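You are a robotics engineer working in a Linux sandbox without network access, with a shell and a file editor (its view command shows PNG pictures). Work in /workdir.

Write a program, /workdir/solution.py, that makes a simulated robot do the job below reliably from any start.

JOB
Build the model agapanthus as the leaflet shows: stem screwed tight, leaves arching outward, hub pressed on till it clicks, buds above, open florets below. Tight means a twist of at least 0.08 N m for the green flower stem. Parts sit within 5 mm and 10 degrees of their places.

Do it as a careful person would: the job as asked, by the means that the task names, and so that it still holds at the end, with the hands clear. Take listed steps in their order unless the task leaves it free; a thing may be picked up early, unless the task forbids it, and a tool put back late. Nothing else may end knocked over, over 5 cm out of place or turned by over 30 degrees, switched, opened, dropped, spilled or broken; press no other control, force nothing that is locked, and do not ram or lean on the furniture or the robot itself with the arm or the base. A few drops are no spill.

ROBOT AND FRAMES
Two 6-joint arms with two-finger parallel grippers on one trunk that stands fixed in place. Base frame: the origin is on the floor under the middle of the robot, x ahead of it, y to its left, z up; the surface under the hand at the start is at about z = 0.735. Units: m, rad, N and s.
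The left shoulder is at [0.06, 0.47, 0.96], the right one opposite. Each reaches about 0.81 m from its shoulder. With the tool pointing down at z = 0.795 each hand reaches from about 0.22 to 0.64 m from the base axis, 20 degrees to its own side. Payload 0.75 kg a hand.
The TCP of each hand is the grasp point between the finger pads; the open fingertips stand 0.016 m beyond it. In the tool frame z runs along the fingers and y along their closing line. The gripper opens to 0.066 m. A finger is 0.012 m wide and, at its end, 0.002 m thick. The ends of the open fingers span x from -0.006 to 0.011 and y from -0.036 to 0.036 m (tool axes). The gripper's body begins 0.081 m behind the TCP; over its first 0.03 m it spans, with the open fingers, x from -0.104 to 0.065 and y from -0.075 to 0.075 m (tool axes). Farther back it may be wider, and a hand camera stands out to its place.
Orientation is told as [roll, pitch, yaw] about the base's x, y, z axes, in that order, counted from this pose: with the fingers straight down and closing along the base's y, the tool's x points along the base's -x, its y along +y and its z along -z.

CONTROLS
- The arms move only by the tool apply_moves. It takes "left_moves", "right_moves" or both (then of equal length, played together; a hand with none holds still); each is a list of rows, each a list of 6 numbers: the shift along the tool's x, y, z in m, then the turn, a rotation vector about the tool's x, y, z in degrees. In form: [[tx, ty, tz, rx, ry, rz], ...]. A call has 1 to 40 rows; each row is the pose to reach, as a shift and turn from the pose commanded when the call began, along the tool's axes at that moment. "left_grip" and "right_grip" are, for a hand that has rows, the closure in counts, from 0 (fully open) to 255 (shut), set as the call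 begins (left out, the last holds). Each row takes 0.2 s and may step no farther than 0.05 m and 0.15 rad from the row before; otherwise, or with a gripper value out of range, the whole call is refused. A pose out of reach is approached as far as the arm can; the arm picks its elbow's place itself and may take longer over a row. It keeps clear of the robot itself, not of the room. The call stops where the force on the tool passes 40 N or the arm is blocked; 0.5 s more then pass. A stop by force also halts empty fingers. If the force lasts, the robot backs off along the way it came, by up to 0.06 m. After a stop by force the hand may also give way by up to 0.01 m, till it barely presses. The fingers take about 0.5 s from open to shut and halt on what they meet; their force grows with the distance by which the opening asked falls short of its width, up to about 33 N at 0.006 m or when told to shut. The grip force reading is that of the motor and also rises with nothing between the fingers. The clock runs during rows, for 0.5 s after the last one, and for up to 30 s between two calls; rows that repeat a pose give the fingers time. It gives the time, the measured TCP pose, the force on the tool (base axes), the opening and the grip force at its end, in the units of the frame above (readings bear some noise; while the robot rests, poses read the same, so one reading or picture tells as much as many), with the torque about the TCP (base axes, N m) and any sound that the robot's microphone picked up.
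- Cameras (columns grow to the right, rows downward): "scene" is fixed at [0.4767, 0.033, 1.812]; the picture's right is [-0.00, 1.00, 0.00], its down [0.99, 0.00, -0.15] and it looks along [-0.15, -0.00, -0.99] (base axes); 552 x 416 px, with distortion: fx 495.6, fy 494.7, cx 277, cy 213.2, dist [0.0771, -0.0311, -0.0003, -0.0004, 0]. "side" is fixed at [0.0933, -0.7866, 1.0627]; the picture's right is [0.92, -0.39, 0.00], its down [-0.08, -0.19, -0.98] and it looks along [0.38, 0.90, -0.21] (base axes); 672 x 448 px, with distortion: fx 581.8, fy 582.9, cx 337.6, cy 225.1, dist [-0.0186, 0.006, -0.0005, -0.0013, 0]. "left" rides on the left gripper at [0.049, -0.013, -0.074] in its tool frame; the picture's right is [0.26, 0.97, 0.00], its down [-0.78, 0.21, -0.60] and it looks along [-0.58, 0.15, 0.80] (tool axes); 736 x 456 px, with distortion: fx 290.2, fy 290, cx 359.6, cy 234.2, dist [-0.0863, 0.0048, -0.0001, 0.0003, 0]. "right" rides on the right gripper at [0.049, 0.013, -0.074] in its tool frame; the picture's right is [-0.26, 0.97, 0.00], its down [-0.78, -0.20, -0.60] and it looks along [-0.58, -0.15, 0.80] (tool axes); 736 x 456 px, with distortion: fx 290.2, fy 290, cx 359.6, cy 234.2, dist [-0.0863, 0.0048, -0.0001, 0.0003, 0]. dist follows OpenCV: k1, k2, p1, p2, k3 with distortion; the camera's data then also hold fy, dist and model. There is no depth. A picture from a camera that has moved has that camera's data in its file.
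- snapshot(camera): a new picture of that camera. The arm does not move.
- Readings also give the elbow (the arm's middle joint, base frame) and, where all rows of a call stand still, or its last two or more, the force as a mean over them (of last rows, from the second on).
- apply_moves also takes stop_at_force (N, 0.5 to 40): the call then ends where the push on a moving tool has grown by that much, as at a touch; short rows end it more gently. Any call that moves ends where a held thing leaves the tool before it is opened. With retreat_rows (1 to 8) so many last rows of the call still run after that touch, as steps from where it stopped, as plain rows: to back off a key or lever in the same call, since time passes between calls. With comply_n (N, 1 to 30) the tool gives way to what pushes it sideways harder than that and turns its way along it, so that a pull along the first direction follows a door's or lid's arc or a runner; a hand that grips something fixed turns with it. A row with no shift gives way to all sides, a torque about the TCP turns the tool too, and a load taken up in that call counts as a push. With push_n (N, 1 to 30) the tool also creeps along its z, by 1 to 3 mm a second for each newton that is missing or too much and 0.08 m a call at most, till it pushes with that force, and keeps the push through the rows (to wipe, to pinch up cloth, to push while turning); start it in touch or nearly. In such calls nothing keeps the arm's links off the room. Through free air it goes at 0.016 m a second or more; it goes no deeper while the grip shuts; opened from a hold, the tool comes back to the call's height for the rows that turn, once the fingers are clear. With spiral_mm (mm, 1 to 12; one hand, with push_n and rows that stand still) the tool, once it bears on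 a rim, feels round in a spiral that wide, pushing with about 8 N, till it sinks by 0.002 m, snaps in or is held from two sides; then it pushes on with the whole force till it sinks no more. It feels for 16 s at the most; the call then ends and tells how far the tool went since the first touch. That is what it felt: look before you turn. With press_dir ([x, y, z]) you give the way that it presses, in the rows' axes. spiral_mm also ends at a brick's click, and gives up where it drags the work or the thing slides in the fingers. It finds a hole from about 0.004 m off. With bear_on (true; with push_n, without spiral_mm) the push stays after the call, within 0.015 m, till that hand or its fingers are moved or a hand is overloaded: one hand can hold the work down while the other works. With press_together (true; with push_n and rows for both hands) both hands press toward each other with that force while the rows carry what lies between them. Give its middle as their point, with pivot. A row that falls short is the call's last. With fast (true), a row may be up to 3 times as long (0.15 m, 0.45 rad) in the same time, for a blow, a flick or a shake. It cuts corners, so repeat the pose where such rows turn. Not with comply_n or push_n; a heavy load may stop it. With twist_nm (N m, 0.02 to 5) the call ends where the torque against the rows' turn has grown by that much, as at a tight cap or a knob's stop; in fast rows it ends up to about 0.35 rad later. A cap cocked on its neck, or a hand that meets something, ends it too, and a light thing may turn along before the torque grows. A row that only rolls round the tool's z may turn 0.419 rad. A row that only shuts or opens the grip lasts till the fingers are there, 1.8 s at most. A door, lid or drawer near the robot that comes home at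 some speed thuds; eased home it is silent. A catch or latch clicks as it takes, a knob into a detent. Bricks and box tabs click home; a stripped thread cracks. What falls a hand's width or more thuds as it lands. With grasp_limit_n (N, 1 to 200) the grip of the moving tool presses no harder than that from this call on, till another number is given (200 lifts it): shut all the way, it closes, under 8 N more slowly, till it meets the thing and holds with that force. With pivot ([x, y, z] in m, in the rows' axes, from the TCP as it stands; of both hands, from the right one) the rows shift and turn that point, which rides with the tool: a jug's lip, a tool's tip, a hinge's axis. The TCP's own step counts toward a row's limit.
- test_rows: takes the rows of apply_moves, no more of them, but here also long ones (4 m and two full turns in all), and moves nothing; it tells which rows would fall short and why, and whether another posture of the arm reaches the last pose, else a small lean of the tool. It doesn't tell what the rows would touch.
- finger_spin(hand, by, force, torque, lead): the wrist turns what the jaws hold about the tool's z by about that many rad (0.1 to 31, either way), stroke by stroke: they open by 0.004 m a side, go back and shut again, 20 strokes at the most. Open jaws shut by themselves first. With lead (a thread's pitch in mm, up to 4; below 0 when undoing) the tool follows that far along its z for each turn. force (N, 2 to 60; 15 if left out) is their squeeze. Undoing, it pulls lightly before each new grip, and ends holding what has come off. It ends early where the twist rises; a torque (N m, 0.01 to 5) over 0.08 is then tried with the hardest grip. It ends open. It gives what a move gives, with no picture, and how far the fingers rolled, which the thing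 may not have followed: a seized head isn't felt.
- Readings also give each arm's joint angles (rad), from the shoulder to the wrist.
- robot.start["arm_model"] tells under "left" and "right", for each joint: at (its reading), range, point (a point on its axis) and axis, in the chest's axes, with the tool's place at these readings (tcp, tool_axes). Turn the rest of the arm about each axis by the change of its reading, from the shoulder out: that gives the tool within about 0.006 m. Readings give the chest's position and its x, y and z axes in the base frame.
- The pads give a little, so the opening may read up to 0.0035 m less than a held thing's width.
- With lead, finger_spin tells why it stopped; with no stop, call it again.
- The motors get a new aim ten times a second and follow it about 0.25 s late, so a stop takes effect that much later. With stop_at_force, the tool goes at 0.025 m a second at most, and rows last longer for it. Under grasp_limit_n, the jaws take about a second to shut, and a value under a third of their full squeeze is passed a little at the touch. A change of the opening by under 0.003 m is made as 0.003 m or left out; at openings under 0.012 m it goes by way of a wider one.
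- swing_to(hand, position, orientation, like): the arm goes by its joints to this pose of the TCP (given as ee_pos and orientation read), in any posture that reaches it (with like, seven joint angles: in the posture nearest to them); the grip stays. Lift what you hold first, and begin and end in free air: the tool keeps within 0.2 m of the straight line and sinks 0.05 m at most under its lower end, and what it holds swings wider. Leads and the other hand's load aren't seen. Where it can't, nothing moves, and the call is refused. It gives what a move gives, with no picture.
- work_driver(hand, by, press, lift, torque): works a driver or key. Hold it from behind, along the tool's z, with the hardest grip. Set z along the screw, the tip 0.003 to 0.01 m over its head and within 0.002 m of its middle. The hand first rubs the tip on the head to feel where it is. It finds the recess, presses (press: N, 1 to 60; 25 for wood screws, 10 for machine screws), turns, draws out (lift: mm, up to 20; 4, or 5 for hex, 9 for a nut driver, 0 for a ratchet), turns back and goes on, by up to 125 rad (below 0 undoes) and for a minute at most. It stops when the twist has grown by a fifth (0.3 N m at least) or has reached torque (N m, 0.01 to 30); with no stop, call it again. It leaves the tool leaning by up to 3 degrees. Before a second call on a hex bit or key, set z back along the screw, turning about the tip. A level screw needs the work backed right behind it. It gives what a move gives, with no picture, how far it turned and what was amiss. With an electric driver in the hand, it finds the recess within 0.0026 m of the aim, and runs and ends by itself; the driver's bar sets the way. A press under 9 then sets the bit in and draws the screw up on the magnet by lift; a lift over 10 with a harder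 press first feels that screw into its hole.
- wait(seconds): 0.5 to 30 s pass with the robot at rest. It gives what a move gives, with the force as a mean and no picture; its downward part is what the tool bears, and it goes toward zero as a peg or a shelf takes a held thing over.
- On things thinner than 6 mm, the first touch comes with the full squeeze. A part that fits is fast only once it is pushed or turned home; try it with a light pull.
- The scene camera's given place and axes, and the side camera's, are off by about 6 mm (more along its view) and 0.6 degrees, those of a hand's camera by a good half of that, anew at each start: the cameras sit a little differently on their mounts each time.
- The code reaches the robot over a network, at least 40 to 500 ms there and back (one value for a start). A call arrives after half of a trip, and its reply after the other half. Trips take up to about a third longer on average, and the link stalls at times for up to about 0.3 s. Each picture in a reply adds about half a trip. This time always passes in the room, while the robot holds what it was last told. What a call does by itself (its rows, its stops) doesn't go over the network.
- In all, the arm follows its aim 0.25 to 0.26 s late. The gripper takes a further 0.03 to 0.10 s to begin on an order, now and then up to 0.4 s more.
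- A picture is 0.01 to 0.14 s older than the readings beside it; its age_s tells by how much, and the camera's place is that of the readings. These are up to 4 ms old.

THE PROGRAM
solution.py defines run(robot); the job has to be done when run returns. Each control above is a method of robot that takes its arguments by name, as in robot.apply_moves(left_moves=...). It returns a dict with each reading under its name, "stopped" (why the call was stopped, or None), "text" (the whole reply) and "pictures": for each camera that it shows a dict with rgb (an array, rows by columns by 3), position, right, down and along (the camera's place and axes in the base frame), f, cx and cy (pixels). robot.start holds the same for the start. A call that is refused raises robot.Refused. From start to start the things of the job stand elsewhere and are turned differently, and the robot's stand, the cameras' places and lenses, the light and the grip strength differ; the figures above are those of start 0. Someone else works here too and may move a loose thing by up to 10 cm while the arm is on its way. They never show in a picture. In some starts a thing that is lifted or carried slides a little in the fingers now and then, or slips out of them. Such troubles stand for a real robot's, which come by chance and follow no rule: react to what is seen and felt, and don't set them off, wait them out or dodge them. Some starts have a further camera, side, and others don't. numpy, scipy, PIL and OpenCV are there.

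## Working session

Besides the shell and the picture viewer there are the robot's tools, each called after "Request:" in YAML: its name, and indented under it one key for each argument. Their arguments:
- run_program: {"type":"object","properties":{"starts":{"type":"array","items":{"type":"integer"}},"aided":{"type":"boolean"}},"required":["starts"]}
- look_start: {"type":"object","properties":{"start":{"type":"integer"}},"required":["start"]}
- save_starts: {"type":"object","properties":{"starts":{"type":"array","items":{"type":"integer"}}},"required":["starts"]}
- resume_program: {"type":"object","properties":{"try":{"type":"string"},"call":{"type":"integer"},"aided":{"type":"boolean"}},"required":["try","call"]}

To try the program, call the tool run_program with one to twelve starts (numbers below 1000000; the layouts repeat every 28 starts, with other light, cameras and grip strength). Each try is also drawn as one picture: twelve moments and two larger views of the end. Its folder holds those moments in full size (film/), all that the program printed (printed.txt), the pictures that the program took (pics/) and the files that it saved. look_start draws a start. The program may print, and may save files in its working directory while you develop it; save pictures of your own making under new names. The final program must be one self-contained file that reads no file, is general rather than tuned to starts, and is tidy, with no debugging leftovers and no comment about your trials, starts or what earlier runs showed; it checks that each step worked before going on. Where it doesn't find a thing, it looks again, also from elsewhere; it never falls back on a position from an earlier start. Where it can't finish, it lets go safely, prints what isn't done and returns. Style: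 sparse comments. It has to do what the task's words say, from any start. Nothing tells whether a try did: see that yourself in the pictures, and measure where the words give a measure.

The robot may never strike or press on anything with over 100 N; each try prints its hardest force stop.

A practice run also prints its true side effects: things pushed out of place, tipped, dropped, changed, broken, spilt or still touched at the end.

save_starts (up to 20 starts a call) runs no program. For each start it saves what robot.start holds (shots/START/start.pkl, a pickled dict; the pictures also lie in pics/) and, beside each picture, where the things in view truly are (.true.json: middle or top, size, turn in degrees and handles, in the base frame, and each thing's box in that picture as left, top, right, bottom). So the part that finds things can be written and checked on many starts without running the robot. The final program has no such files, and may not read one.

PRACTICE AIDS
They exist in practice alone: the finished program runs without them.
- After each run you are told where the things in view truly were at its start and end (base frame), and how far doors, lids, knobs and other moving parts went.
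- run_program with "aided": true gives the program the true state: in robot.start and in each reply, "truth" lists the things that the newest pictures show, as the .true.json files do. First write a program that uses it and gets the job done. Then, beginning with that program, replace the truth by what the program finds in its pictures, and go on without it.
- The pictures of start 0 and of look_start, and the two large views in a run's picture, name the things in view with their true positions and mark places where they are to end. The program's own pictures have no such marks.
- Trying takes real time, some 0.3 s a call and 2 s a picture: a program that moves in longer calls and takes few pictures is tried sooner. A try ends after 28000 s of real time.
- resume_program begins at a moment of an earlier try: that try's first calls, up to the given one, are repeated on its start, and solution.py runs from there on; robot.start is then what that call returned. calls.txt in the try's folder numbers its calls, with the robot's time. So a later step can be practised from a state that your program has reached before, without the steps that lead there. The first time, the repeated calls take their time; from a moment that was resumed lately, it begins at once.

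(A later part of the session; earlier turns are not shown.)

```bash
cd /workdir; cat src/10_geom.py src/20_shapes.py src/25_parts.py
```

```text
"""Builds the model agapanthus: stem, leaves, hub, buds and florets, in the leaflet's order."""
import itertools
from collections import namedtuple
from functools import cached_property

import cv2
import numpy as np
from scipy import ndimage, sparse
from scipy.sparse.csgraph import connected_components, dijkstra
from scipy.spatial import ConvexHull, cKDTree
from scipy.spatial.transform import Rotation

norm = np.linalg.norm
EX, EY, EZ = np.eye(3)
TABLE = 0.735


# ---------------------------------------------------------------- geometry

def unit(v):
    v = np.asarray(v, float)
    return v / (norm(v, axis=-1, keepdims=True) + 1e-12)


def rot(v):
    return Rotation.from_rotvec(v).as_matrix()


def rotvec(R):
    return Rotation.from_matrix(R).as_rotvec()


def axis_rot(k, a):
    a = np.asarray(a, float)
    i, j = (k + 1) % 3, (k + 2) % 3
    R = np.zeros(a.shape + (3, 3))
    R[..., k, k] = 1
    R[..., i, i] = R[..., j, j] = np.cos(a)
    R[..., j, i] = np.sin(a)
    R[..., i, j] = -R[..., j, i]
    return R


def pose(R=np.eye(3), p=(0, 0, 0)):
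    R, p = np.asarray(R, float), np.asarray(p, float)
    T = np.zeros(np.broadcast_shapes(R.shape[:-2], p.shape[:-1]) + (4, 4))
    T[..., :3, :3], T[..., :3, 3], T[..., 3, 3] = R, p, 1
    return T


def shift(p):
    return pose(p=p)


def spin(a, k=2):
    return pose(axis_rot(k, a))


def flipped(M):
    return np.swapaxes(M, -1, -2)


def inv(T):
    R = flipped(T[..., :3, :3])
    return pose(R, -(R @ T[..., :3, 3:])[..., 0])


def carry(T, X):
    """Points X, given in the frame or frames T, in the frame that T is given in."""
    X = np.asarray(X, float)
    if X.ndim == 1:
        return T[..., :3, :3] @ X + T[..., :3, 3]
    return X @ flipped(T[..., :3, :3]) + T[..., None, :3, 3]


def nudged(T, twist):
    """T turned about its own origin and shifted, both along the outer axes."""
    return pose(rot(twist[..., :3]) @ T[:3, :3], T[:3, 3] + twist[..., 3:])


def twist_to(A, B):
    return np.concatenate([rotvec(B[..., :3, :3] @ flipped(A[..., :3, :3])), B[..., :3, 3] - A[..., :3, 3]], -1)


def skew(v):
    S = np.zeros(v.shape[:-1] + (3, 3))
    S[..., 0, 1], S[..., 0, 2], S[..., 1, 2] = -v[..., 2], v[..., 1], -v[..., 0]
    return S - flipped(S)


def angle(a, b):
    return np.arccos(np.clip(np.sum(unit(a) * unit(b), -1), -1, 1))


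def wrap(a, period=2 * np.pi):
    return (a + period / 2) % period - period / 2


def frame(z, x):
    z = unit(z)
    y = unit(np.cross(z, x))
    return np.stack([np.cross(y, z), y, np.broadcast_to(z, y.shape)], -1)


def heading(T):
    return np.arctan2(T[1, 0], T[0, 0])


def grid(*axes):
    return np.stack(np.meshgrid(*axes, indexing='ij'), -1).reshape(-1, len(axes))


def spread_out(points, count):
    """Numbers of points that lie far apart, beginning with the first."""
    chosen, distance = [0], np.inf
    while len(chosen) < min(count, len(points)):
        distance = np.minimum(distance, norm(points - points[chosen[-1]], axis=1))
        chosen.append(distance.argmax())
    return chosen


# -------------------------------------------------------------- kinematics

HANDS = ('left', 'right')
SIDE = {'left': -1.0, 'right': 1.0}
OTHER = {'left': 'right', 'right': 'left'}
UPPER_ARM, CRANK, FOREARM, HAND = 0.30585, 0.19596, 0.3, 0.1998
Q_LOW = np.array([-3.054, -1.815, 0.035, -3.054, -1.832, -3.054])
Q_HIGH = np.array([3.054, 1.221, 3.106, 3.054, 2.199, 3.054])
DOWN = np.diag([-1.0, 1.0, -1.0])
FLANGE = np.array([[0, 0, 1.0], [0, 1, 0], [-1, 0, 0]])


def shoulder(hand):
    return np.array([0.06, -0.47 * SIDE[hand], 0.96])


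def chain(hand, q):
    """Tool pose, elbow and wrist at the joint angles q."""
    s = SIDE[hand]
    waist = axis_rot(2, s * q[..., 0])
    elbow = shoulder(hand) + UPPER_ARM * (waist @ axis_rot(1, q[..., 1] + CRANK))[..., 2]
    fore = waist @ axis_rot(1, q[..., 1] + q[..., 2] - np.pi / 2)
    wrist = elbow + FOREARM * fore[..., 0]
    R = fore @ axis_rot(0, s * q[..., 3]) @ axis_rot(1, q[..., 4]) @ axis_rot(0, s * q[..., 5]) @ FLANGE
    return pose(R, wrist + HAND * R[..., 2]), elbow, wrist


def fk(hand, q):
    return chain(hand, q)[0]


def ik(hand, T, bend=1.0):
    """Joint angles for the tool poses T with the wrist bent to the side `bend`, and the arm's stretch."""
    s = SIDE[hand]
    w = T[..., :3, 3] - HAND * T[..., :3, 2] - shoulder(hand)
    level, stretch = np.hypot(w[..., 0], w[..., 1]), norm(w, axis=-1)
    waist = np.arctan2(w[..., 1], w[..., 0])
    lift = np.arccos(np.clip((UPPER_ARM ** 2 + stretch ** 2 - FOREARM ** 2) / (2 * UPPER_ARM * stretch), -1, 1))
    fold = np.arccos(np.clip((stretch ** 2 - UPPER_ARM ** 2 - FOREARM ** 2) / (2 * UPPER_ARM * FOREARM), -1, 1))
    q1, q2 = np.arctan2(level, w[..., 2]) - lift - CRANK, fold + CRANK
    M = flipped(axis_rot(2, waist) @ axis_rot(1, q1 + q2 - np.pi / 2)) @ T[..., :3, :3] @ FLANGE.T
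    q3 = np.arctan2(bend * M[..., 1, 0], -bend * M[..., 2, 0])
    q4 = bend * np.arccos(np.clip(M[..., 0, 0], -1, 1))
    q5 = np.arctan2(bend * M[..., 0, 1], bend * M[..., 0, 2])
    return np.stack([s * waist, q1, q2, s * q3, q4, s * q5], -1), stretch


def jacobian(hand, q):
    return twist_to(fk(hand, q), fk(hand, q + 1e-5 * np.eye(6))).T / 1e-5


def sharpened(hand, q, T):
    """The coarse joint readings q, improved by the finer reading T of the tool's pose."""
    w = np.repeat([0.7, 5.0], 3)
    J = jacobian(hand, q) * w[:, None]
    return q + np.linalg.solve(J.T @ J + np.eye(6), J.T @ (w * twist_to(fk(hand, q), T)))


def read_pose(reply, hand):
    return pose(Rotation.from_euler('xyz', reply[hand + '_orientation']).as_matrix() @ DOWN, reply[hand + '_ee_pos'])


def read_joints(reply, hand):
    return sharpened(hand, np.delete(reply[hand + '_joint angles'], 2), read_pose(reply, hand))


def given_pose(picture):
    axes = np.array([picture['right'], picture['down'], picture['along']], float).T
    return pose(Rotation.from_matrix(axes).as_matrix(), picture['position'])


class Calibration:
    """How an arm differs from its readings: joint zeros, the seat of its base and that of its camera."""
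    SPREAD = np.r_[0.015, 0.01, 0.01, 0.06, 0.03, 0.08, [0.002] * 3, [0.004] * 3, [0.008] * 3, [0.004] * 3]

    def __init__(self, hand, mount):
        self.hand, self.given_mount = hand, mount
        self.set(np.zeros(18))

    def set(self, errors):
        self.errors = errors
        self.zeros = errors[:6]
        seat = shift(shoulder(self.hand))
        self.base = nudged(seat, errors[6:12]) @ inv(seat)
        self.mount = nudged(self.given_mount, errors[12:])

    def tool(self, q):
        return self.base @ fk(self.hand, q + self.zeros)

    def camera(self, q):
        return self.tool(q) @ self.mount

    def joints(self, T, bend=1.0):
        q, stretch = ik(self.hand, inv(self.base) @ T, bend)
        return wrap(q - self.zeros), stretch

    def camera_slopes(self, qs):
        errors, T = self.errors, self.camera(qs)
        slopes = []
        for step in 1e-5 * np.eye(18):
            self.set(errors + step)
            slopes.append(twist_to(T, self.camera(qs)) / 1e-5)
        self.set(errors)
        return np.stack(slopes, -1)


# ------------------------------------------------------------------ shapes

def loft(rings, tone):
    """A closed body through a row of equal polygons. Bodies without a tone only hide what is behind them."""
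    rings = np.asarray(rings, float)
    m, k = rings.shape[:2]
    a = (np.arange(m - 1)[:, None] * k + np.arange(k)).ravel()
    b = a - a % k + (a + 1) % k
    fan = np.c_[np.zeros(k - 2, int), np.arange(1, k - 1), np.arange(2, k)]
    faces = np.r_[np.c_[a, b, b + k], np.c_[a, b + k, a + k], fan[:, ::-1], fan + (m - 1) * k]
    corners = rings.reshape(-1, 3)
    if np.linalg.det(corners[faces]).sum() < 0:
        faces = faces[:, ::-1]
    return corners, faces, tone


def lathe(profile, tone, T=np.eye(4), sides=12):
    """A turned body from (radius, height) pairs in mm."""
    circle = axis_rot(2, np.arange(sides) * 2 * np.pi / sides)[..., 0] * (1 + 1.65 / sides ** 2)
    return loft([carry(T, (r * circle + z * EZ) / 1000) for r, z in profile], tone)


def oblong(x0, x1, y0, y1, z):
    return np.array([[x0, y0, z], [x1, y0, z], [x1, y1, z], [x0, y1, z]]) / 1000


def block(x0, x1, y0, y1, z0, z1, tone=None, T=np.eye(4)):
    return loft([carry(T, oblong(x0, x1, y0, y1, z)) for z in (z0, z1)], tone)


def strap(spine):
    """A leaf from rows of (outward, height, width, thickness) in mm."""
    spine = np.array(spine) / 1000
    middle = np.c_[spine[:, 0], 0 * spine[:, 0], spine[:, 1]]
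    along = unit(np.diff(middle, axis=0))
    face = np.cross(EY, unit(np.r_[along[:1], along] + np.r_[along, along[-1:]]))
    corners = [middle + a * face * spine[:, 3:] / 2 + b * EY * spine[:, 2:3] / 2
               for a, b in ((-1, -1), (1, -1), (1, 1), (-1, 1))]
    return loft(np.stack(corners, 1), 'green')


def packed(corners, largest=0.016):
    """Balls (x, y, z, radius) that fill a loft of quadrangles."""
    balls = []
    for cell in itertools.pairwise(corners.reshape(-1, 4, 3)[:, [[0, 1], [3, 2]]]):
        cell = np.array(cell)
        sizes = np.array([norm(np.diff(cell, axis=k), axis=-1).mean() for k in range(3)])
        counts = np.maximum(np.rint(sizes / np.clip(sizes.min(), 0.004, largest)), 1)
        share = grid(*[(np.arange(n) + 0.5) / n for n in counts])
        centres = np.einsum('ni,nj,nk,ijkd->nd', *np.stack([1 - share.T, share.T], -1), cell)
        balls.append(np.c_[centres, np.full(len(centres), 0.39 * norm(sizes / counts))])
    return np.concatenate(balls)


class Mesh:
    def __init__(self, *bodies, grain=0.003):
        self.bodies, self.grain = bodies, grain
        self.triangles = np.concatenate([corners[faces] for corners, faces, _ in bodies])
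        points = self.triangles.reshape(-1, 3)
        self.middle = (points.min(0) + points.max(0)) / 2
        self.radius = norm(points - self.middle, axis=1).max()
        ends, normals, tones = [np.zeros((0, 2, 3))], [np.zeros((0, 2, 3))], []
        for corners, faces, tone in bodies:
            if tone is None:
                continue
            a, b, c = corners[faces].transpose(1, 0, 2)
            edges = np.sort(faces[:, [[0, 1], [1, 2], [2, 0]]].reshape(-1, 2), 1)
            twins = np.lexsort(edges.T).reshape(-1, 2)
            sides = unit(np.cross(b - a, c - a) * 1e6)[twins // 3]
            bent = angle(sides[:, 0], sides[:, 1]) > 0.02
            ends.append(corners[edges[twins[bent, 0]]])
            normals.append(sides[bent])
            tones += [tone] * bent.sum()
        self.ends, self.normals, self.tones = np.concatenate(ends), np.concatenate(normals), np.array(tones)
        self.sharp = angle(self.normals[:, 0], self.normals[:, 1]) > 1.0

    @cached_property
    def skins(self):
        """For each body, points about one grain apart all over it."""
        skins = []
        for corners, faces, _ in self.bodies:
            points = [corners]
            for triangle in corners[faces]:
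                a, b, c = np.roll(triangle, -norm(triangle[[1, 2, 0]] - triangle[[2, 0, 1]], axis=1).argmax(), 0)
                share = grid(*[np.linspace(0, 1, 2 + int(1.2 * norm(end - a) / self.grain)) for end in (b, c)])
                points.append(a + share[share.sum(1) <= 1] @ [b - a, c - a])
            points = np.concatenate(points)
            skins.append(points[np.unique(np.rint(points / self.grain) @ [1, 1e3, 1e6], return_index=True)[1]])
        return skins

    @cached_property
    def skin(self):
        return np.concatenate(self.skins)

    @cached_property
    def probes(self):
        """Well spread points just under the surface, by tone."""
        probes = {}
        for tone in ('green', 'blue'):
            skins = [skin for skin, body in zip(self.skins, self.bodies) if body[2] == tone]
            if skins:
                skin = np.concatenate(skins)
                chosen = skin[spread_out(skin, int(np.clip(len(skin) / 8, 14, 40)))]
                probes[tone] = (chosen + skin[cKDTree(skin).query(chosen, 10)[1]].mean(1)) / 2
        return probes


# ------------------------------------------------------- the kit and the robot

class Kind:
    """A sort of thing. Its origin is the middle of its foot, and z points up its axis."""

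    def __init__(self, name, *bodies, grain=0.003, round=False, centre=None):
        self.name, self.round = name, round
        self.mesh = Mesh(*bodies, grain=grain)
        self.centre = self.mesh.middle if centre is None else np.array(centre) / 1000

    @cached_property
    def rests(self):
        """Poses in which it could lie on the plane z = 0."""
        faces = np.unique(ConvexHull(self.mesh.triangles.reshape(-1, 3)).equations.round(4), axis=0)
        height = -(faces[:, :3] @ self.centre + faces[:, 3])
        below = self.centre + height[:, None] * faces[:, :3]
        faces = faces[(below @ faces[:, :3].T + faces[:, 3]).max(1) < 0.001]
        return pose(flipped(frame(-faces[:, :3], [0.9, 0.3, 0.2])), -faces[:, 3:] * EZ)


class Thing:
    """A thing with its pose: in the room, or in the tool frame of the hand that holds it."""

    def __init__(self, kind, T, holder=None):
        self.kind, self.mesh, self.T, self.holder = kind, kind.mesh, T, holder
        self.doubt = None

    def seen_in(self, view):
        return view.stations[self.holder].tool @ self.T if self.holder else self.T

    @property
    def centre(self):
        return carry(self.T, self.kind.centre)


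def socket(tilt, turn):
    return shift(0.0275 * EZ) @ spin(np.radians(turn)) @ spin(np.radians(tilt), 1)


BUD_TUBES = [socket(0, 0)] + [socket(32, 36 + 72 * k) for k in range(5)]
FLORET_TUBES = [socket(62, 72 * k) for k in range(5)]
SLOTS = [spin(k * np.pi / 2) @ shift([0.032, 0, 0.0394]) for k in range(4)]
BOARD_HOLES = shift(np.delete(grid((-70, 0, 70), (-97.5, -32.5, 32.5, 97.5), (4,)), 8, 0) / 1000)
RACK_SLOTS = shift(grid((-75, -25, 25, 75), (0,), (3.7,)) / 1000) @ spin(-np.pi / 2)
RACK_PEGS = shift(grid((55, -55), (58,), (3.8,)) / 1000)
LEAN = np.radians(15)

BENCH = Kind('bench', block(-350, 145, -484, 484, -20, 0, 'grey'), block(0, 4, -210, 210, 0, 300, 'grey', spin(LEAN, 1)),
             block(160, 162, -600, 600, 0, 480), block(15, 160, -560, 560, 485, 700), grain=0.012)
BOARD = Kind('bud board', block(-95, 95, -125, 125, 0, 24.6, 'wood'), grain=0.005)
RACK = Kind('leaf rack', block(-100, 100, -89.3, 15.4, 0, 23, 'wood'), block(-100, 100, 14.4, 85, 0, 3.5, 'wood'),
            *[lathe([(2.8, 0), (2.8, 10)], None, peg, 6) for peg in RACK_PEGS], grain=0.005)
PLINTH = Kind('plinth', block(-55, 55, -55, 55, 0, 23.3, 'grey'), block(-50, 50, -50, 50, 23.3, 39.4, 'grey'),
              lathe([(2.94, 38.4), (2.94, 49.1), (1.94, 51.6)], 'grey'),
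              *[block(-1.95, 1.95, -7.6, 7.6, 0, 0.01, 'hole', slot) for slot in SLOTS], grain=0.004)
STEM = Kind('stem', lathe([(12.4, 0), (12.4, 13.4)], 'green'), lathe([(6.6, 12.4), (6.6, 134.5)], 'green', sides=16),
            lathe([(3.9, 133.5), (3.9, 142.4), (2.5, 145.2)], 'green'), round=True, centre=(0, 0, 58))
LEAF = Kind('leaf', strap([(0, 0, 14, 2.85), (0, 20.9, 15, 2.85), (0.3, 39.3, 18, 2.7), (5.7, 59.1, 20, 2.5),
                           (16.9, 76.6, 20, 2.3), (34, 88.3, 18.1, 2.1), (53.2, 92, 13.1, 1.9), (70.7, 87.7, 2.5, 1.7)]),
            centre=(13, 0, 53))
HUB = Kind('hub', lathe([(7.3, 0), (7.3, 22.5)], 'green'),
           lathe([(13 * np.sin(a), 27.5 - 13 * np.cos(a)) for a in np.linspace(0.4, 2.2, 6)], 'green', sides=16),
           *[lathe([(4.6, 9), (4.6, 27), (3.7, 27), (2.5, 22), (0.1, 15)], 'green', T) for T in BUD_TUBES + FLORET_TUBES],
           centre=(0, 0, 31))
BUD = Kind('bud', lathe([(1.4, 0), (2.2, 2.5), (2.2, 40.6)], 'green'),
           lathe([(2.27, 37.6), (3.5, 44), (5.7, 52), (6.8, 60), (6.9, 67), (5.5, 73), (2.85, 76.5), (1.2, 77.5)], 'blue'),
           round=True, centre=(0, 0, 55))
FLORET = Kind('floret', lathe([(1.4, 0), (2.25, 2.5), (2.25, 39.8)], 'green'),
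              lathe([(2.1, 37.8), (3.5, 40.8), (5.6, 46), (6.2, 53), (6.2, 60)], 'blue'),
              lathe([(7.5, 59), (11, 68), (18, 75)], None), round=True, centre=(0, 0, 48))


def finger(*rings, tone=None, side=1, opening=0.0):
    return loft([(oblong(*ring) + EY * opening / 2) * [1, side, 1] for ring in rings], tone)


PAD = np.array([0.003, 0, 0.01])
TIP, KNUCKLE = np.array([-1.45, 8.5, -0.1, 1.55, 15.2]), np.array([-19.2, 17.9, 4.9, 23.3, -33])
FINGER_ROOT = ((-20, 19, 4, 24, -31), (-24, 23, 4.5, 29, -37), (-28, 27, 5, 30, -47), (-24, 24, 6, 31, -75))
FINGERS = {side: Mesh(finger(TIP + [-1, 1, -0.2, 1, 1], *FINGER_ROOT, side=side), grain=0.005) for side in (1, -1)}
PALM = Mesh(block(-36, 29, -78, 78, -100, -76), block(29, 63, -27, 27, -90, -76), block(-114, -40, -25, 25, -135, -96),
            block(-40, 22, -27, 27, -132, -100), grain=0.008)
LINKS = [Mesh(block(-a, a, -a, a, -20, 1000 * length + b), grain=0.012)
         for a, b, length in ((36, 30, UPPER_ARM), (28, 20, FOREARM), (27, -130, HAND))]
FINGER_BALLS = packed(finger(*[TIP + share * (KNUCKLE - TIP) for share in (0, 0.08, 0.18, 0.32, 0.5, 0.72, 1)],
                             *FINGER_ROOT[2:])[0])
PALM_BALLS = np.concatenate([packed(body[0], 0.02) for body in PALM.bodies])


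def arm_meshes(hand, q, tool, opening):
    """The (mesh, pose) pairs of an arm, fingers first."""
    joints = np.array([shoulder(hand), *chain(hand, q)[1:], tool[:3, 3]])
    links = pose(frame(np.diff(joints, axis=0), [0.01, 0.02, 1]), joints[:3])
    return [(mesh, tool @ shift(side * EY * opening / 2)) for side, mesh in FINGERS.items()] + [(PALM, tool), *zip(LINKS, links)]


def hand_balls(opening):
    one = FINGER_BALLS + [0, opening / 2, 0, 0]
    return np.r_[one, one * [1, -1, 1, 1], PALM_BALLS, grid((0,), (0,), (-0.15, -0.175, -0.2), (0.037,))]


def load_balls(kind, T):
    points = kind.mesh.skin[np.unique(np.rint(kind.mesh.skin / 0.008), axis=0, return_index=True)[1]]
    return np.c_[carry(T, points), np.full(len(points), 0.002)]
```

```bash
cd /workdir; cat src/30_views.py src/35_fit.py
```

```text
# ------------------------------------------------- pictures and calibration

class Station:
    """Where a camera stood: its expected pose and the small deviation that pictures have shown."""

    def __init__(self, spread, expected=None, calibration=None, q=None):
        self.spread = np.repeat(spread, 3)
        self.expected, self.calibration, self.q = expected, calibration, q
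        self.deviation = np.zeros(6)
        self.refresh()

    def refresh(self):
        if self.calibration is not None:
            self.expected = self.calibration.camera(self.q)
        self.T = nudged(self.expected, self.deviation)

    @property
    def tool(self):
        return self.T @ inv(self.calibration.mount)


def ramp(x, low, high):
    return np.clip((x - low) / (high - low), 0, 1)


def tint(rgb, name):
    """How well colours fit a kind of material, from 0 to 1."""
    r, g, b = (rgb[..., k].astype(np.float32) for k in range(3))
    if name == 'green':
        return ramp((g - r) / (g + 12), 0.03, 0.16) * ramp((g - b) / (g + 12), 0.1, 0.3)
    if name == 'blue':
        return ramp((b - g) / (b + 12), 0.1, 0.24) * ramp((b - r) / (b + 12), 0.06, 0.2)
    if name == 'wood':
        return ramp((r - b) / (r + 12), 0.22, 0.36) * ramp((r - g) / (r + 12), 0.0, 0.08)
    if name == 'edge':
        return np.tanh(8 * np.hypot(*np.gradient(np.log(r + g + b + 30))))
    high, low = np.maximum(np.maximum(r, g), b), np.minimum(np.minimum(r, g), b)
    grey = ramp((high - low) / (high + 25), 0.36, 0.24)
    return grey * ramp(high, 110, 60) if name == 'black' else grey


class View:
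    def __init__(self, picture, name, stations, openings):
        self.name, self.stations, self.openings = name, stations, openings
        self.station = stations[name]
        self.rgb = np.ascontiguousarray(picture['rgb'], np.uint8)
        self.focal = np.array([picture['f'], picture.get('fy', picture['f'])], float)
        self.centre = np.array([picture['cx'], picture['cy']], float)
        self.dist = np.array(picture.get('dist', np.zeros(5)), float)
        self.size = np.array(self.rgb.shape[1::-1])
        self.limit = 1.03 * norm(self.normalised(grid((0, 1), (0, 1)) * self.size), axis=1).max()
        self.maps = {}

    @property
    def T(self):
        return self.station.T

    def normalised(self, uv):
        K = np.array([[self.focal[0], 0, self.centre[0]], [0, self.focal[1], self.centre[1]], [0, 0, 1]])
        uv = np.asarray(uv, float).reshape(-1, 1, 2)
        return cv2.undistortPointsIter(uv, K, self.dist, None, None, (3, 30, 1e-6))[:, 0]

    def rays(self, uv):
        xy = self.normalised(uv)
        return unit(np.c_[xy, np.ones(len(xy))]) @ self.T[:3, :3].T

    def pixels(self, local):
        xy = local[..., :2] / np.maximum(local[..., 2:], 1e-3)
        r2 = np.minimum((xy * xy).sum(-1, keepdims=True), self.limit ** 2)
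        k1, k2, p1, p2, k3 = self.dist
        slant = np.array([p2, p1])
        gain = 1 + r2 * (k1 + r2 * (k2 + r2 * k3)) + 2 * np.clip(xy, -2, 2) @ slant[:, None]
        return (xy * gain + r2 * slant) * self.focal + self.centre

    def project(self, X):
        return self.pixels((X - self.T[:3, 3]) @ self.T[:3, :3])

    def map(self, name):
        if name not in self.maps:
            self.maps[name] = (255 * tint(cv2.GaussianBlur(self.rgb, (3, 3), 0.6), name)).astype(np.uint8)
        return self.maps[name]

    def at(self, image, uv):
        """Values of an image at the pixels uv; 0 outside."""
        ij = np.rint(np.clip(uv, -1, self.size)).astype(int)
        inside = ((ij >= 0) & (ij < self.size)).all(-1)
        ij *= inside[..., None]
        return image[ij[..., 1], ij[..., 0]] * inside

    def shade(self, clouds, margin=2):
        """A mask of the pixels that the convex hulls of the clouds of points cover."""
        mask = np.zeros(self.rgb.shape[:2], np.uint8)
        for cloud in clouds:
            local = carry(inv(self.T), cloud)
            uv = np.clip(self.pixels(local[local[:, 2] > 0.004]), -5000, 5000)
            if len(uv) > 2:
                cv2.fillConvexPoly(mask, cv2.convexHull(np.rint(uv).astype(np.int32)), 1)
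        return cv2.dilate(mask, np.ones((2 * margin + 1,) * 2))

    @cached_property
    def robot(self):
        """The parts of the robot that may be in the way."""
        parts = []
        for hand in HANDS:
            station = self.stations[hand]
            meshes = arm_meshes(hand, station.q + station.calibration.zeros, station.tool, self.openings[hand])
            parts += [(mesh, station, inv(station.T) @ T) for mesh, T in meshes[:2 if hand == self.name else None]]
        return parts

    @cached_property
    def free(self):
        return 1 - self.shade([carry(station.T @ T, mesh.skin) for mesh, station, T in self.robot])


class Rig:
    """The calibrations of both arms, and how well they are known."""

    def __init__(self, mounts):
        self.arms = {hand: Calibration(hand, mounts[hand]) for hand in HANDS}
        self.mean = np.zeros(36)
        self.certainty = np.diag(np.tile(Calibration.SPREAD, 2) ** -2.0)

    def step(self, stations, H, g, learn):
        """One Gauss-Newton step for normal equations over the stations' twists and further unknowns."""
        n = 6 * len(stations)
        G = np.c_[np.zeros((len(g), 36 * learn)), np.eye(len(g))]
        for k, hand in enumerate(HANDS if learn else ()):
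            own = [i for i, s in enumerate(stations) if s.calibration is self.arms[hand]]
            if own:
                for i, slopes in zip(own, self.arms[hand].camera_slopes(np.array([stations[i].q for i in own]))):
                    G[6 * i:6 * i + 6, 18 * k:18 * k + 18] = slopes
        H, g = G.T @ H @ G, G.T @ g
        at = 36 * learn + np.arange(n)
        weights = np.concatenate([s.spread for s in stations]) ** -2.0
        H[at, at] += weights
        g[at] += weights * np.concatenate([s.deviation for s in stations])
        errors = np.concatenate([self.arms[hand].errors for hand in HANDS])
        if learn:
            H[:36, :36] += self.certainty
            g[:36] += self.certainty @ (errors - self.mean)
        self.covariance = np.linalg.inv(H)
        change = -self.covariance @ g
        if learn:
            for hand, new in zip(HANDS, (errors + change[:36]).reshape(2, 18)):
                self.arms[hand].set(new)
        for station, more in zip(stations, change[at].reshape(-1, 6)):
            station.deviation = station.deviation + more
            station.refresh()
        return G @ change

    def keep(self):
        self.mean = np.concatenate([self.arms[hand].errors for hand in HANDS])
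        self.certainty = np.linalg.inv(self.covariance[:36, :36])


class Landmarks:
    """Features matched between pictures of the room; adjusting to them calibrates the arms."""

    def __init__(self, views):
        self.views = views
        sift = cv2.SIFT_create(nfeatures=1500, contrastThreshold=0.015, enable_precise_upscale=True)
        spots, marks = [], []
        for view in views:
            grey = cv2.cvtColor(view.rgb, cv2.COLOR_RGB2GRAY)
            keys, mark = sift.detectAndCompute(grey, cv2.erode(view.free, np.ones((11, 11))))
            small = [i for i, key in enumerate(keys) if key.size < 12]
            spots.append(view.normalised([keys[i].pt for i in small]) if small else np.zeros((0, 2)))
            marks.append(np.sqrt(mark[small] / mark[small].sum(1, keepdims=True)) if small else np.zeros((0, 128)))
        first = np.cumsum([0] + [len(s) for s in spots])
        self.xy = np.concatenate(spots)
        self.view = np.repeat(np.arange(len(views)), np.diff(first))
        pairs, planar = [np.zeros((0, 2), int)], [np.zeros(0, bool)]
        for i, j in itertools.combinations(range(len(views)), 2):
            if min(len(marks[i]), len(marks[j])) < 10:
                continue
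            like = marks[i] @ marks[j].T
            best, top = like.argmax(1), np.partition(like, -2, axis=1)[:, -2:]
            a = np.nonzero((like.argmax(0)[best] == np.arange(len(best))) & (1 - top[:, 1] < 0.7 * (1 - top[:, 0])))[0]
            flat = np.zeros(len(a), bool)
            if len(a) >= 12:
                inliers = cv2.findHomography(spots[i][a], spots[j][best[a]], cv2.RANSAC, 0.004)[1]
                if inliers is not None and inliers.sum() >= 11:
                    flat = inliers[:, 0] > 0
            pairs.append(np.c_[first[i] + a, first[j] + best[a]])
            planar.append(flat)
        self.pairs, self.planar = np.concatenate(pairs), np.concatenate(planar)

    def tracks(self, pairs, tolerance):
        """Chains matches that fit the present poses; returns their features, point numbers and points."""
        T = np.array([view.T for view in self.views])[self.view]
        eye, ray = T[:, :3, 3], unit(np.einsum('nij,nj->ni', T[:, :3, :3], np.c_[self.xy, np.ones(len(T))]))
        a, b = pairs.T
        a, b = pairs[np.abs(np.sum(np.cross(ray[a], ray[b]) * unit(eye[a] - eye[b]), 1)) < tolerance].T
        label = connected_components(sparse.coo_matrix((np.ones(len(a)), (a, b)), (len(T), len(T))), False)[1]
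        seen = np.unique(np.r_[a, b])
        for slack in (8, 3, 1.5, 1.5):
            point = np.unique(label[seen], return_inverse=True)[1]
            across = np.eye(3) - ray[seen, :, None] * ray[seen, None, :]
            A, c = np.zeros((len(seen), 3, 3)) + 1e-9 * np.eye(3), np.zeros((len(seen), 3, 1))
            np.add.at(A, point, across)
            np.add.at(c, point, across @ eye[seen, :, None])
            X = np.linalg.solve(A, c)[..., 0]
            good = (np.linalg.eigvalsh(A)[point, 0] > 0.02) & (np.bincount(point)[point] >= 3)
            good &= angle(X[point] - eye[seen], ray[seen]) < slack * tolerance
            seen, point = seen[good], point[good]
        kept, point = np.unique(point, return_inverse=True)
        return seen, point, X[kept]

    def adjust(self, rig):
        """Bundle adjustment; returns how many features fit in each view."""
        n, fitting = len(self.views), np.zeros(len(self.views), int)
        stations = [view.station for view in self.views]
        for pairs, tolerance, scales in ((self.pairs[self.planar], 0.3, (40, 20, 10, 5, 3, 2, 1, 1)),
                                         (self.pairs, 0.02, (3, 2, 1, 0.7)), (self.pairs, 0.006, (1, 0.6, 0.5, 0.5))):
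            seen, point, X = self.tracks(pairs, tolerance)
            if len(X) < 20:
                break
            view = self.view[seen]
            focal = np.array([v.focal[0] for v in self.views])[view, None]
            for scale in scales:
                T = np.array([s.T for s in stations])[view]
                arm = X[point] - T[:, :3, 3]
                local = np.einsum('nji,nj->ni', T[:, :3, :3], arm)
                depth = np.maximum(local[:, 2:], 0.03)
                miss = (local[:, :2] / depth - self.xy[seen]) * focal
                B = np.concatenate([np.broadcast_to(np.eye(2), (len(T), 2, 2)), -(local[:, :2] / depth)[..., None]], 2)
                weight = 2.5 / np.hypot(1, norm(miss, axis=1) / scale)[:, None, None]
                B = (focal / depth)[..., None] * B @ flipped(T[:, :3, :3]) * weight
                A, r = np.concatenate([B @ skew(arm), -B], 2), miss[..., None] * weight
                U, V = np.zeros((n, n, 6, 6)), np.zeros((len(X), 3, 3)) + 100 * np.eye(3)
                W, ga, gb = np.zeros((len(X), n, 6, 3)), np.zeros((n, 6, 1)), np.zeros((len(X), 3, 1))
                for total, where, part in ((U, (view, view), flipped(A) @ A), (V, point, flipped(B) @ B),
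                                           (W, (point, view), flipped(A) @ B), (ga, view, flipped(A) @ r),
                                           (gb, point, flipped(B) @ r)):
                    np.add.at(total, where, part)
                W, V = W.reshape(len(X), 6 * n, 3), np.linalg.inv(V)
                H = U.transpose(0, 2, 1, 3).reshape(6 * n, 6 * n) - np.tensordot(W @ V, W, ((0, 2), (0, 2)))
                change = rig.step(stations, H, ga.ravel() - (W @ V @ gb).sum(0)[:, 0], True)
                X = X - (V @ (gb + flipped(W) @ change[:, None]))[..., 0]
            fitting = np.bincount(view[norm(miss, axis=1) < 1], minlength=n)
            self.points = X
        return fitting


# ------------------------------------------------- fitting shapes to edges

def hidden(eye, X, blockers):
    """Which points X lie behind one of the (mesh, pose) pairs as seen from the eye."""
    covered = np.zeros(len(X), bool)
    for mesh, T in blockers:
        rays, origin = (X - eye) @ T[:3, :3], carry(inv(T), eye)
        middle, length = mesh.middle - origin, norm(rays, axis=1)
        nearest = rays * np.clip(rays @ middle / length ** 2, 0, 1)[:, None]
        test = np.nonzero(~covered & (norm(nearest - middle, axis=1) < mesh.radius))[0]
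        if not len(test):
            continue
        corners = mesh.triangles - origin
        planes = np.cross(corners, np.roll(corners, -1, 1))
        volume = np.sum(planes[:, 0] * corners[:, 2], 1)
        planes, volume = planes[volume < 0].astype(np.float32), volume[volume < 0].astype(np.float32)
        short = (rays[test] * (1 - 0.001 / length[test, None])).astype(np.float32)
        a, b, c = (short @ planes[:, k].T for k in range(3))
        covered[test] = ((a <= 0) & (b <= 0) & (c <= 0) & (a + b + c < volume)).any(1)
    return covered


class Outline:
    """Samples on the edges of a thing that a view should show, and the edges found across them."""

    def __init__(self, thing, view, blockers, reach, creases):
        self.thing, self.view = thing, view
        mesh, T = thing.mesh, thing.seen_in(view)
        eye = carry(inv(T), view.T[:3, 3])
        facing = np.sum(mesh.normals * (eye - mesh.ends[:, :1]), 2) > 0
        rim = facing[:, 0] != facing[:, 1]
        edge = np.nonzero(rim | (mesh.sharp & facing[:, 0] & creases))[0]
        length = angle(mesh.ends[edge, 0] - eye, mesh.ends[edge, 1] - eye) * view.focal[0] + 1e-9
        total = np.cumsum(length)
        marks = np.arange(0.5, length.sum(), max(2.5, length.sum() / 700))
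        k = np.searchsorted(total, marks)
        edge, share = edge[k], ((total[k] - marks) / length[k])[:, None]
        X = mesh.ends[edge, 0] * share + mesh.ends[edge, 1] * (1 - share)
        along = unit(mesh.ends[edge, 1] - mesh.ends[edge, 0])
        out = unit(np.cross(along, X - eye))
        out *= np.where(np.sum(out * mesh.normals[edge].sum(1), 1) < 0, -1, 1)[:, None]
        uv = view.project(carry(T, X))
        across = unit(view.project(carry(T, X + 1e-4 * along)) - uv)[:, ::-1] * [1, -1]
        across *= np.where(np.sum(across * (view.project(carry(T, X + 1e-4 * out)) - uv), 1) < 0, -1, 1)[:, None]
        keep = np.nonzero(((uv > 4) & (uv < view.size - 5)).all(1))[0]
        keep = keep[~hidden(view.T[:3, 3], carry(T, (X + 1.5e-4 * out)[keep]), blockers)]
        self.X, self.uv, self.across = X[keep], uv[keep], across[keep]
        self.tones, self.rim = mesh.tones[edge[keep]], rim[edge[keep]]
        beside = self.X + 2.0 * out[keep] * norm(self.X - eye, axis=1, keepdims=True) / view.focal[0]
        self.border = self.rim & ~hidden(view.T[:3, 3], carry(T, eye + 4 * (beside - eye)), [(mesh, T)])
        self.weight = self.offset = self.strength = self.filled = np.zeros(len(keep))
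        if len(keep) >= 4:
            self.search(reach)

    def search(self, reach):
        steps = np.arange(-reach - 3, reach + 4)
        line = self.uv[:, None] + steps[:, None] * self.across[:, None]
        aside = 0.8 * self.across[:, None, ::-1] * [1, -1]
        image = self.view.rgb.astype(np.float32)
        colour = sum(cv2.remap(image, (line + k * aside).astype(np.float32), None, cv2.INTER_CUBIC,
                               borderMode=cv2.BORDER_REPLICATE) for k in (-1, 0, 1)) / 3
        change = colour[:, 2:] - colour[:, :-2]
        slope = norm(change, axis=2)
        before, here, after = slope[:, 1:-3], slope[:, 2:-2], slope[:, 3:-1]
        peak = (here > before) & (here >= after)
        place = steps[3:-3] + np.where(peak, 0.5 * (before - after) / np.minimum(before - 2 * here + after, -1e-6), 0)
        like = np.zeros(colour.shape[:2])
        for tone in set(self.tones):
            like[self.tones == tone] = 1.0 if tone == 'hole' else tint(colour[self.tones == tone], tone)
        inner, outer = np.maximum(like[:, 1:-5], like[:, 2:-4]), np.minimum(like[:, 5:-1], like[:, 6:])
        vivid = (self.border & np.isin(self.tones, ('green', 'blue', 'wood', 'black')))[:, None]
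        contrast = here / (0.12 * colour[:, 3:-3].mean(2) + 7)
        score = peak * ramp(contrast, 0.3, 2.0) ** 0.7 * inner * (1 - 0.7 * vivid * outer)
        dark = np.isin(self.tones, ('hole', 'black')) & self.rim
        score[dark] *= change[dark, 2:-2].sum(2) > 0
        shifts = grid(*[np.arange(-reach, reach + 1)] * 2) if reach > 3 else np.zeros((1, 2))
        shifts = shifts[norm(shifts, axis=1) <= reach]
        soft = ndimage.grey_dilation(score, structure=np.array([[-0.3, 0, -0.3]]))
        sure = np.where(self.border | dark, 1.0, 0.4)
        rows = np.arange(len(score))
        votes = sure @ soft[rows[:, None], np.rint(self.across @ shifts.T).astype(int) + reach]
        common = self.across @ shifts[np.argmax(votes * (1 - 0.15 * norm(shifts, axis=1) / reach))]
        best = np.argmax(score / (1 + ((place - common[:, None]) / (0.8 + 0.25 * reach)) ** 2), 1)
        self.offset, self.strength = place[rows, best], score[rows, best]
        self.weight = self.strength * sure
        self.filled = inner[:, reach]

    def misses(self):
        X = carry(self.thing.seen_in(self.view), self.X)
        return X, np.sum((self.view.project(X) - self.uv) * self.across, 1) - self.offset

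    def tally(self):
        """How many samples of the outer contour lie on an edge, and how many there are."""
        counted = self.border | (self.tones == 'hole') & self.rim
        return np.sum(counted & (self.strength > 0.12) & (np.abs(self.misses()[1]) < 1.3)), counted.sum()


def fit(rig, spreads, views, others, reaches=(10, 5, 3, 2), learn=False):
    """Moves things, and slightly the cameras, till their outlines lie on the pictures' edges.

    `spreads` maps each thing to how far it may be from its present pose. Returns each thing's outlines.
    """
    things = list(spreads)
    holders = [thing.holder for thing in things if thing.holder]
    stations = list(dict.fromkeys(view.stations[name] for view in views for name in [view.name] + holders))
    column = {item: 6 * k + np.arange(6) for k, item in enumerate(stations + things)}
    before = {thing: thing.T for thing in things}
    for reach in reaches:
        outlines = []
        for view in views:
            blockers = [(t.mesh, t.seen_in(view)) for t in dict.fromkeys(things + list(others))]
            blockers += [(mesh, station.T @ T) for mesh, station, T in view.robot]
            outlines += [Outline(thing, view, blockers, reach, reach <= 3) for thing in things]
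        for scale in (0.6, 0.35, 0.25):
            H, g = np.zeros((6 * len(column),) * 2), np.zeros(6 * len(column))
            for line in outlines:
                view, thing = line.view, line.thing
                X, miss = line.misses()
                uv = view.project(X)
                pull = np.stack([np.sum((view.project(X + 1e-5 * e) - uv) * line.across, 1) for e in np.eye(3)], 1) / 1e-5

                def about(T, R=np.eye(3)):
                    return np.c_[np.cross(X - T[:3, 3], pull) @ R, pull @ R]

                J, at = [-about(view.T), about(thing.seen_in(view))], [column[view.station], column[thing]]
                if thing.holder:
                    hand = view.stations[thing.holder]
                    J[1:] = about(thing.seen_in(view), hand.tool[:3, :3]), about(hand.T)
                    at.append(column[hand])
                J, at = np.concatenate(J, 1), np.concatenate(at)
                weight = line.weight / (1 + (miss / (0.2 + scale * reach)) ** 2) ** 1.5
                np.add.at(H, np.ix_(at, at), J.T @ (J * weight[:, None]))
                np.add.at(g, at, J.T @ (miss * weight))
            for thing in things:
                at, weight = column[thing], np.asarray(spreads[thing], float) ** -2
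                H[at, at] += weight
                g[at] += weight * twist_to(before[thing], thing.T)
                if thing.kind.round:
                    H[np.ix_(at[:3], at[:3])] += 1e6 * np.outer(thing.T[:3, 2], thing.T[:3, 2])
            change = rig.step(stations, H, g, learn)
            for thing in things:
                thing.T = nudged(thing.T, change[column[thing]])
                thing.doubt = rig.covariance[np.ix_(*[column[thing] + 36 * learn] * 2)]
    return {thing: [line for line in outlines if line.thing is thing] for thing in things}


def agreement(outlines):
    found, expected = np.sum([line.tally() for line in outlines], 0)
    return found / (expected + 6)
```

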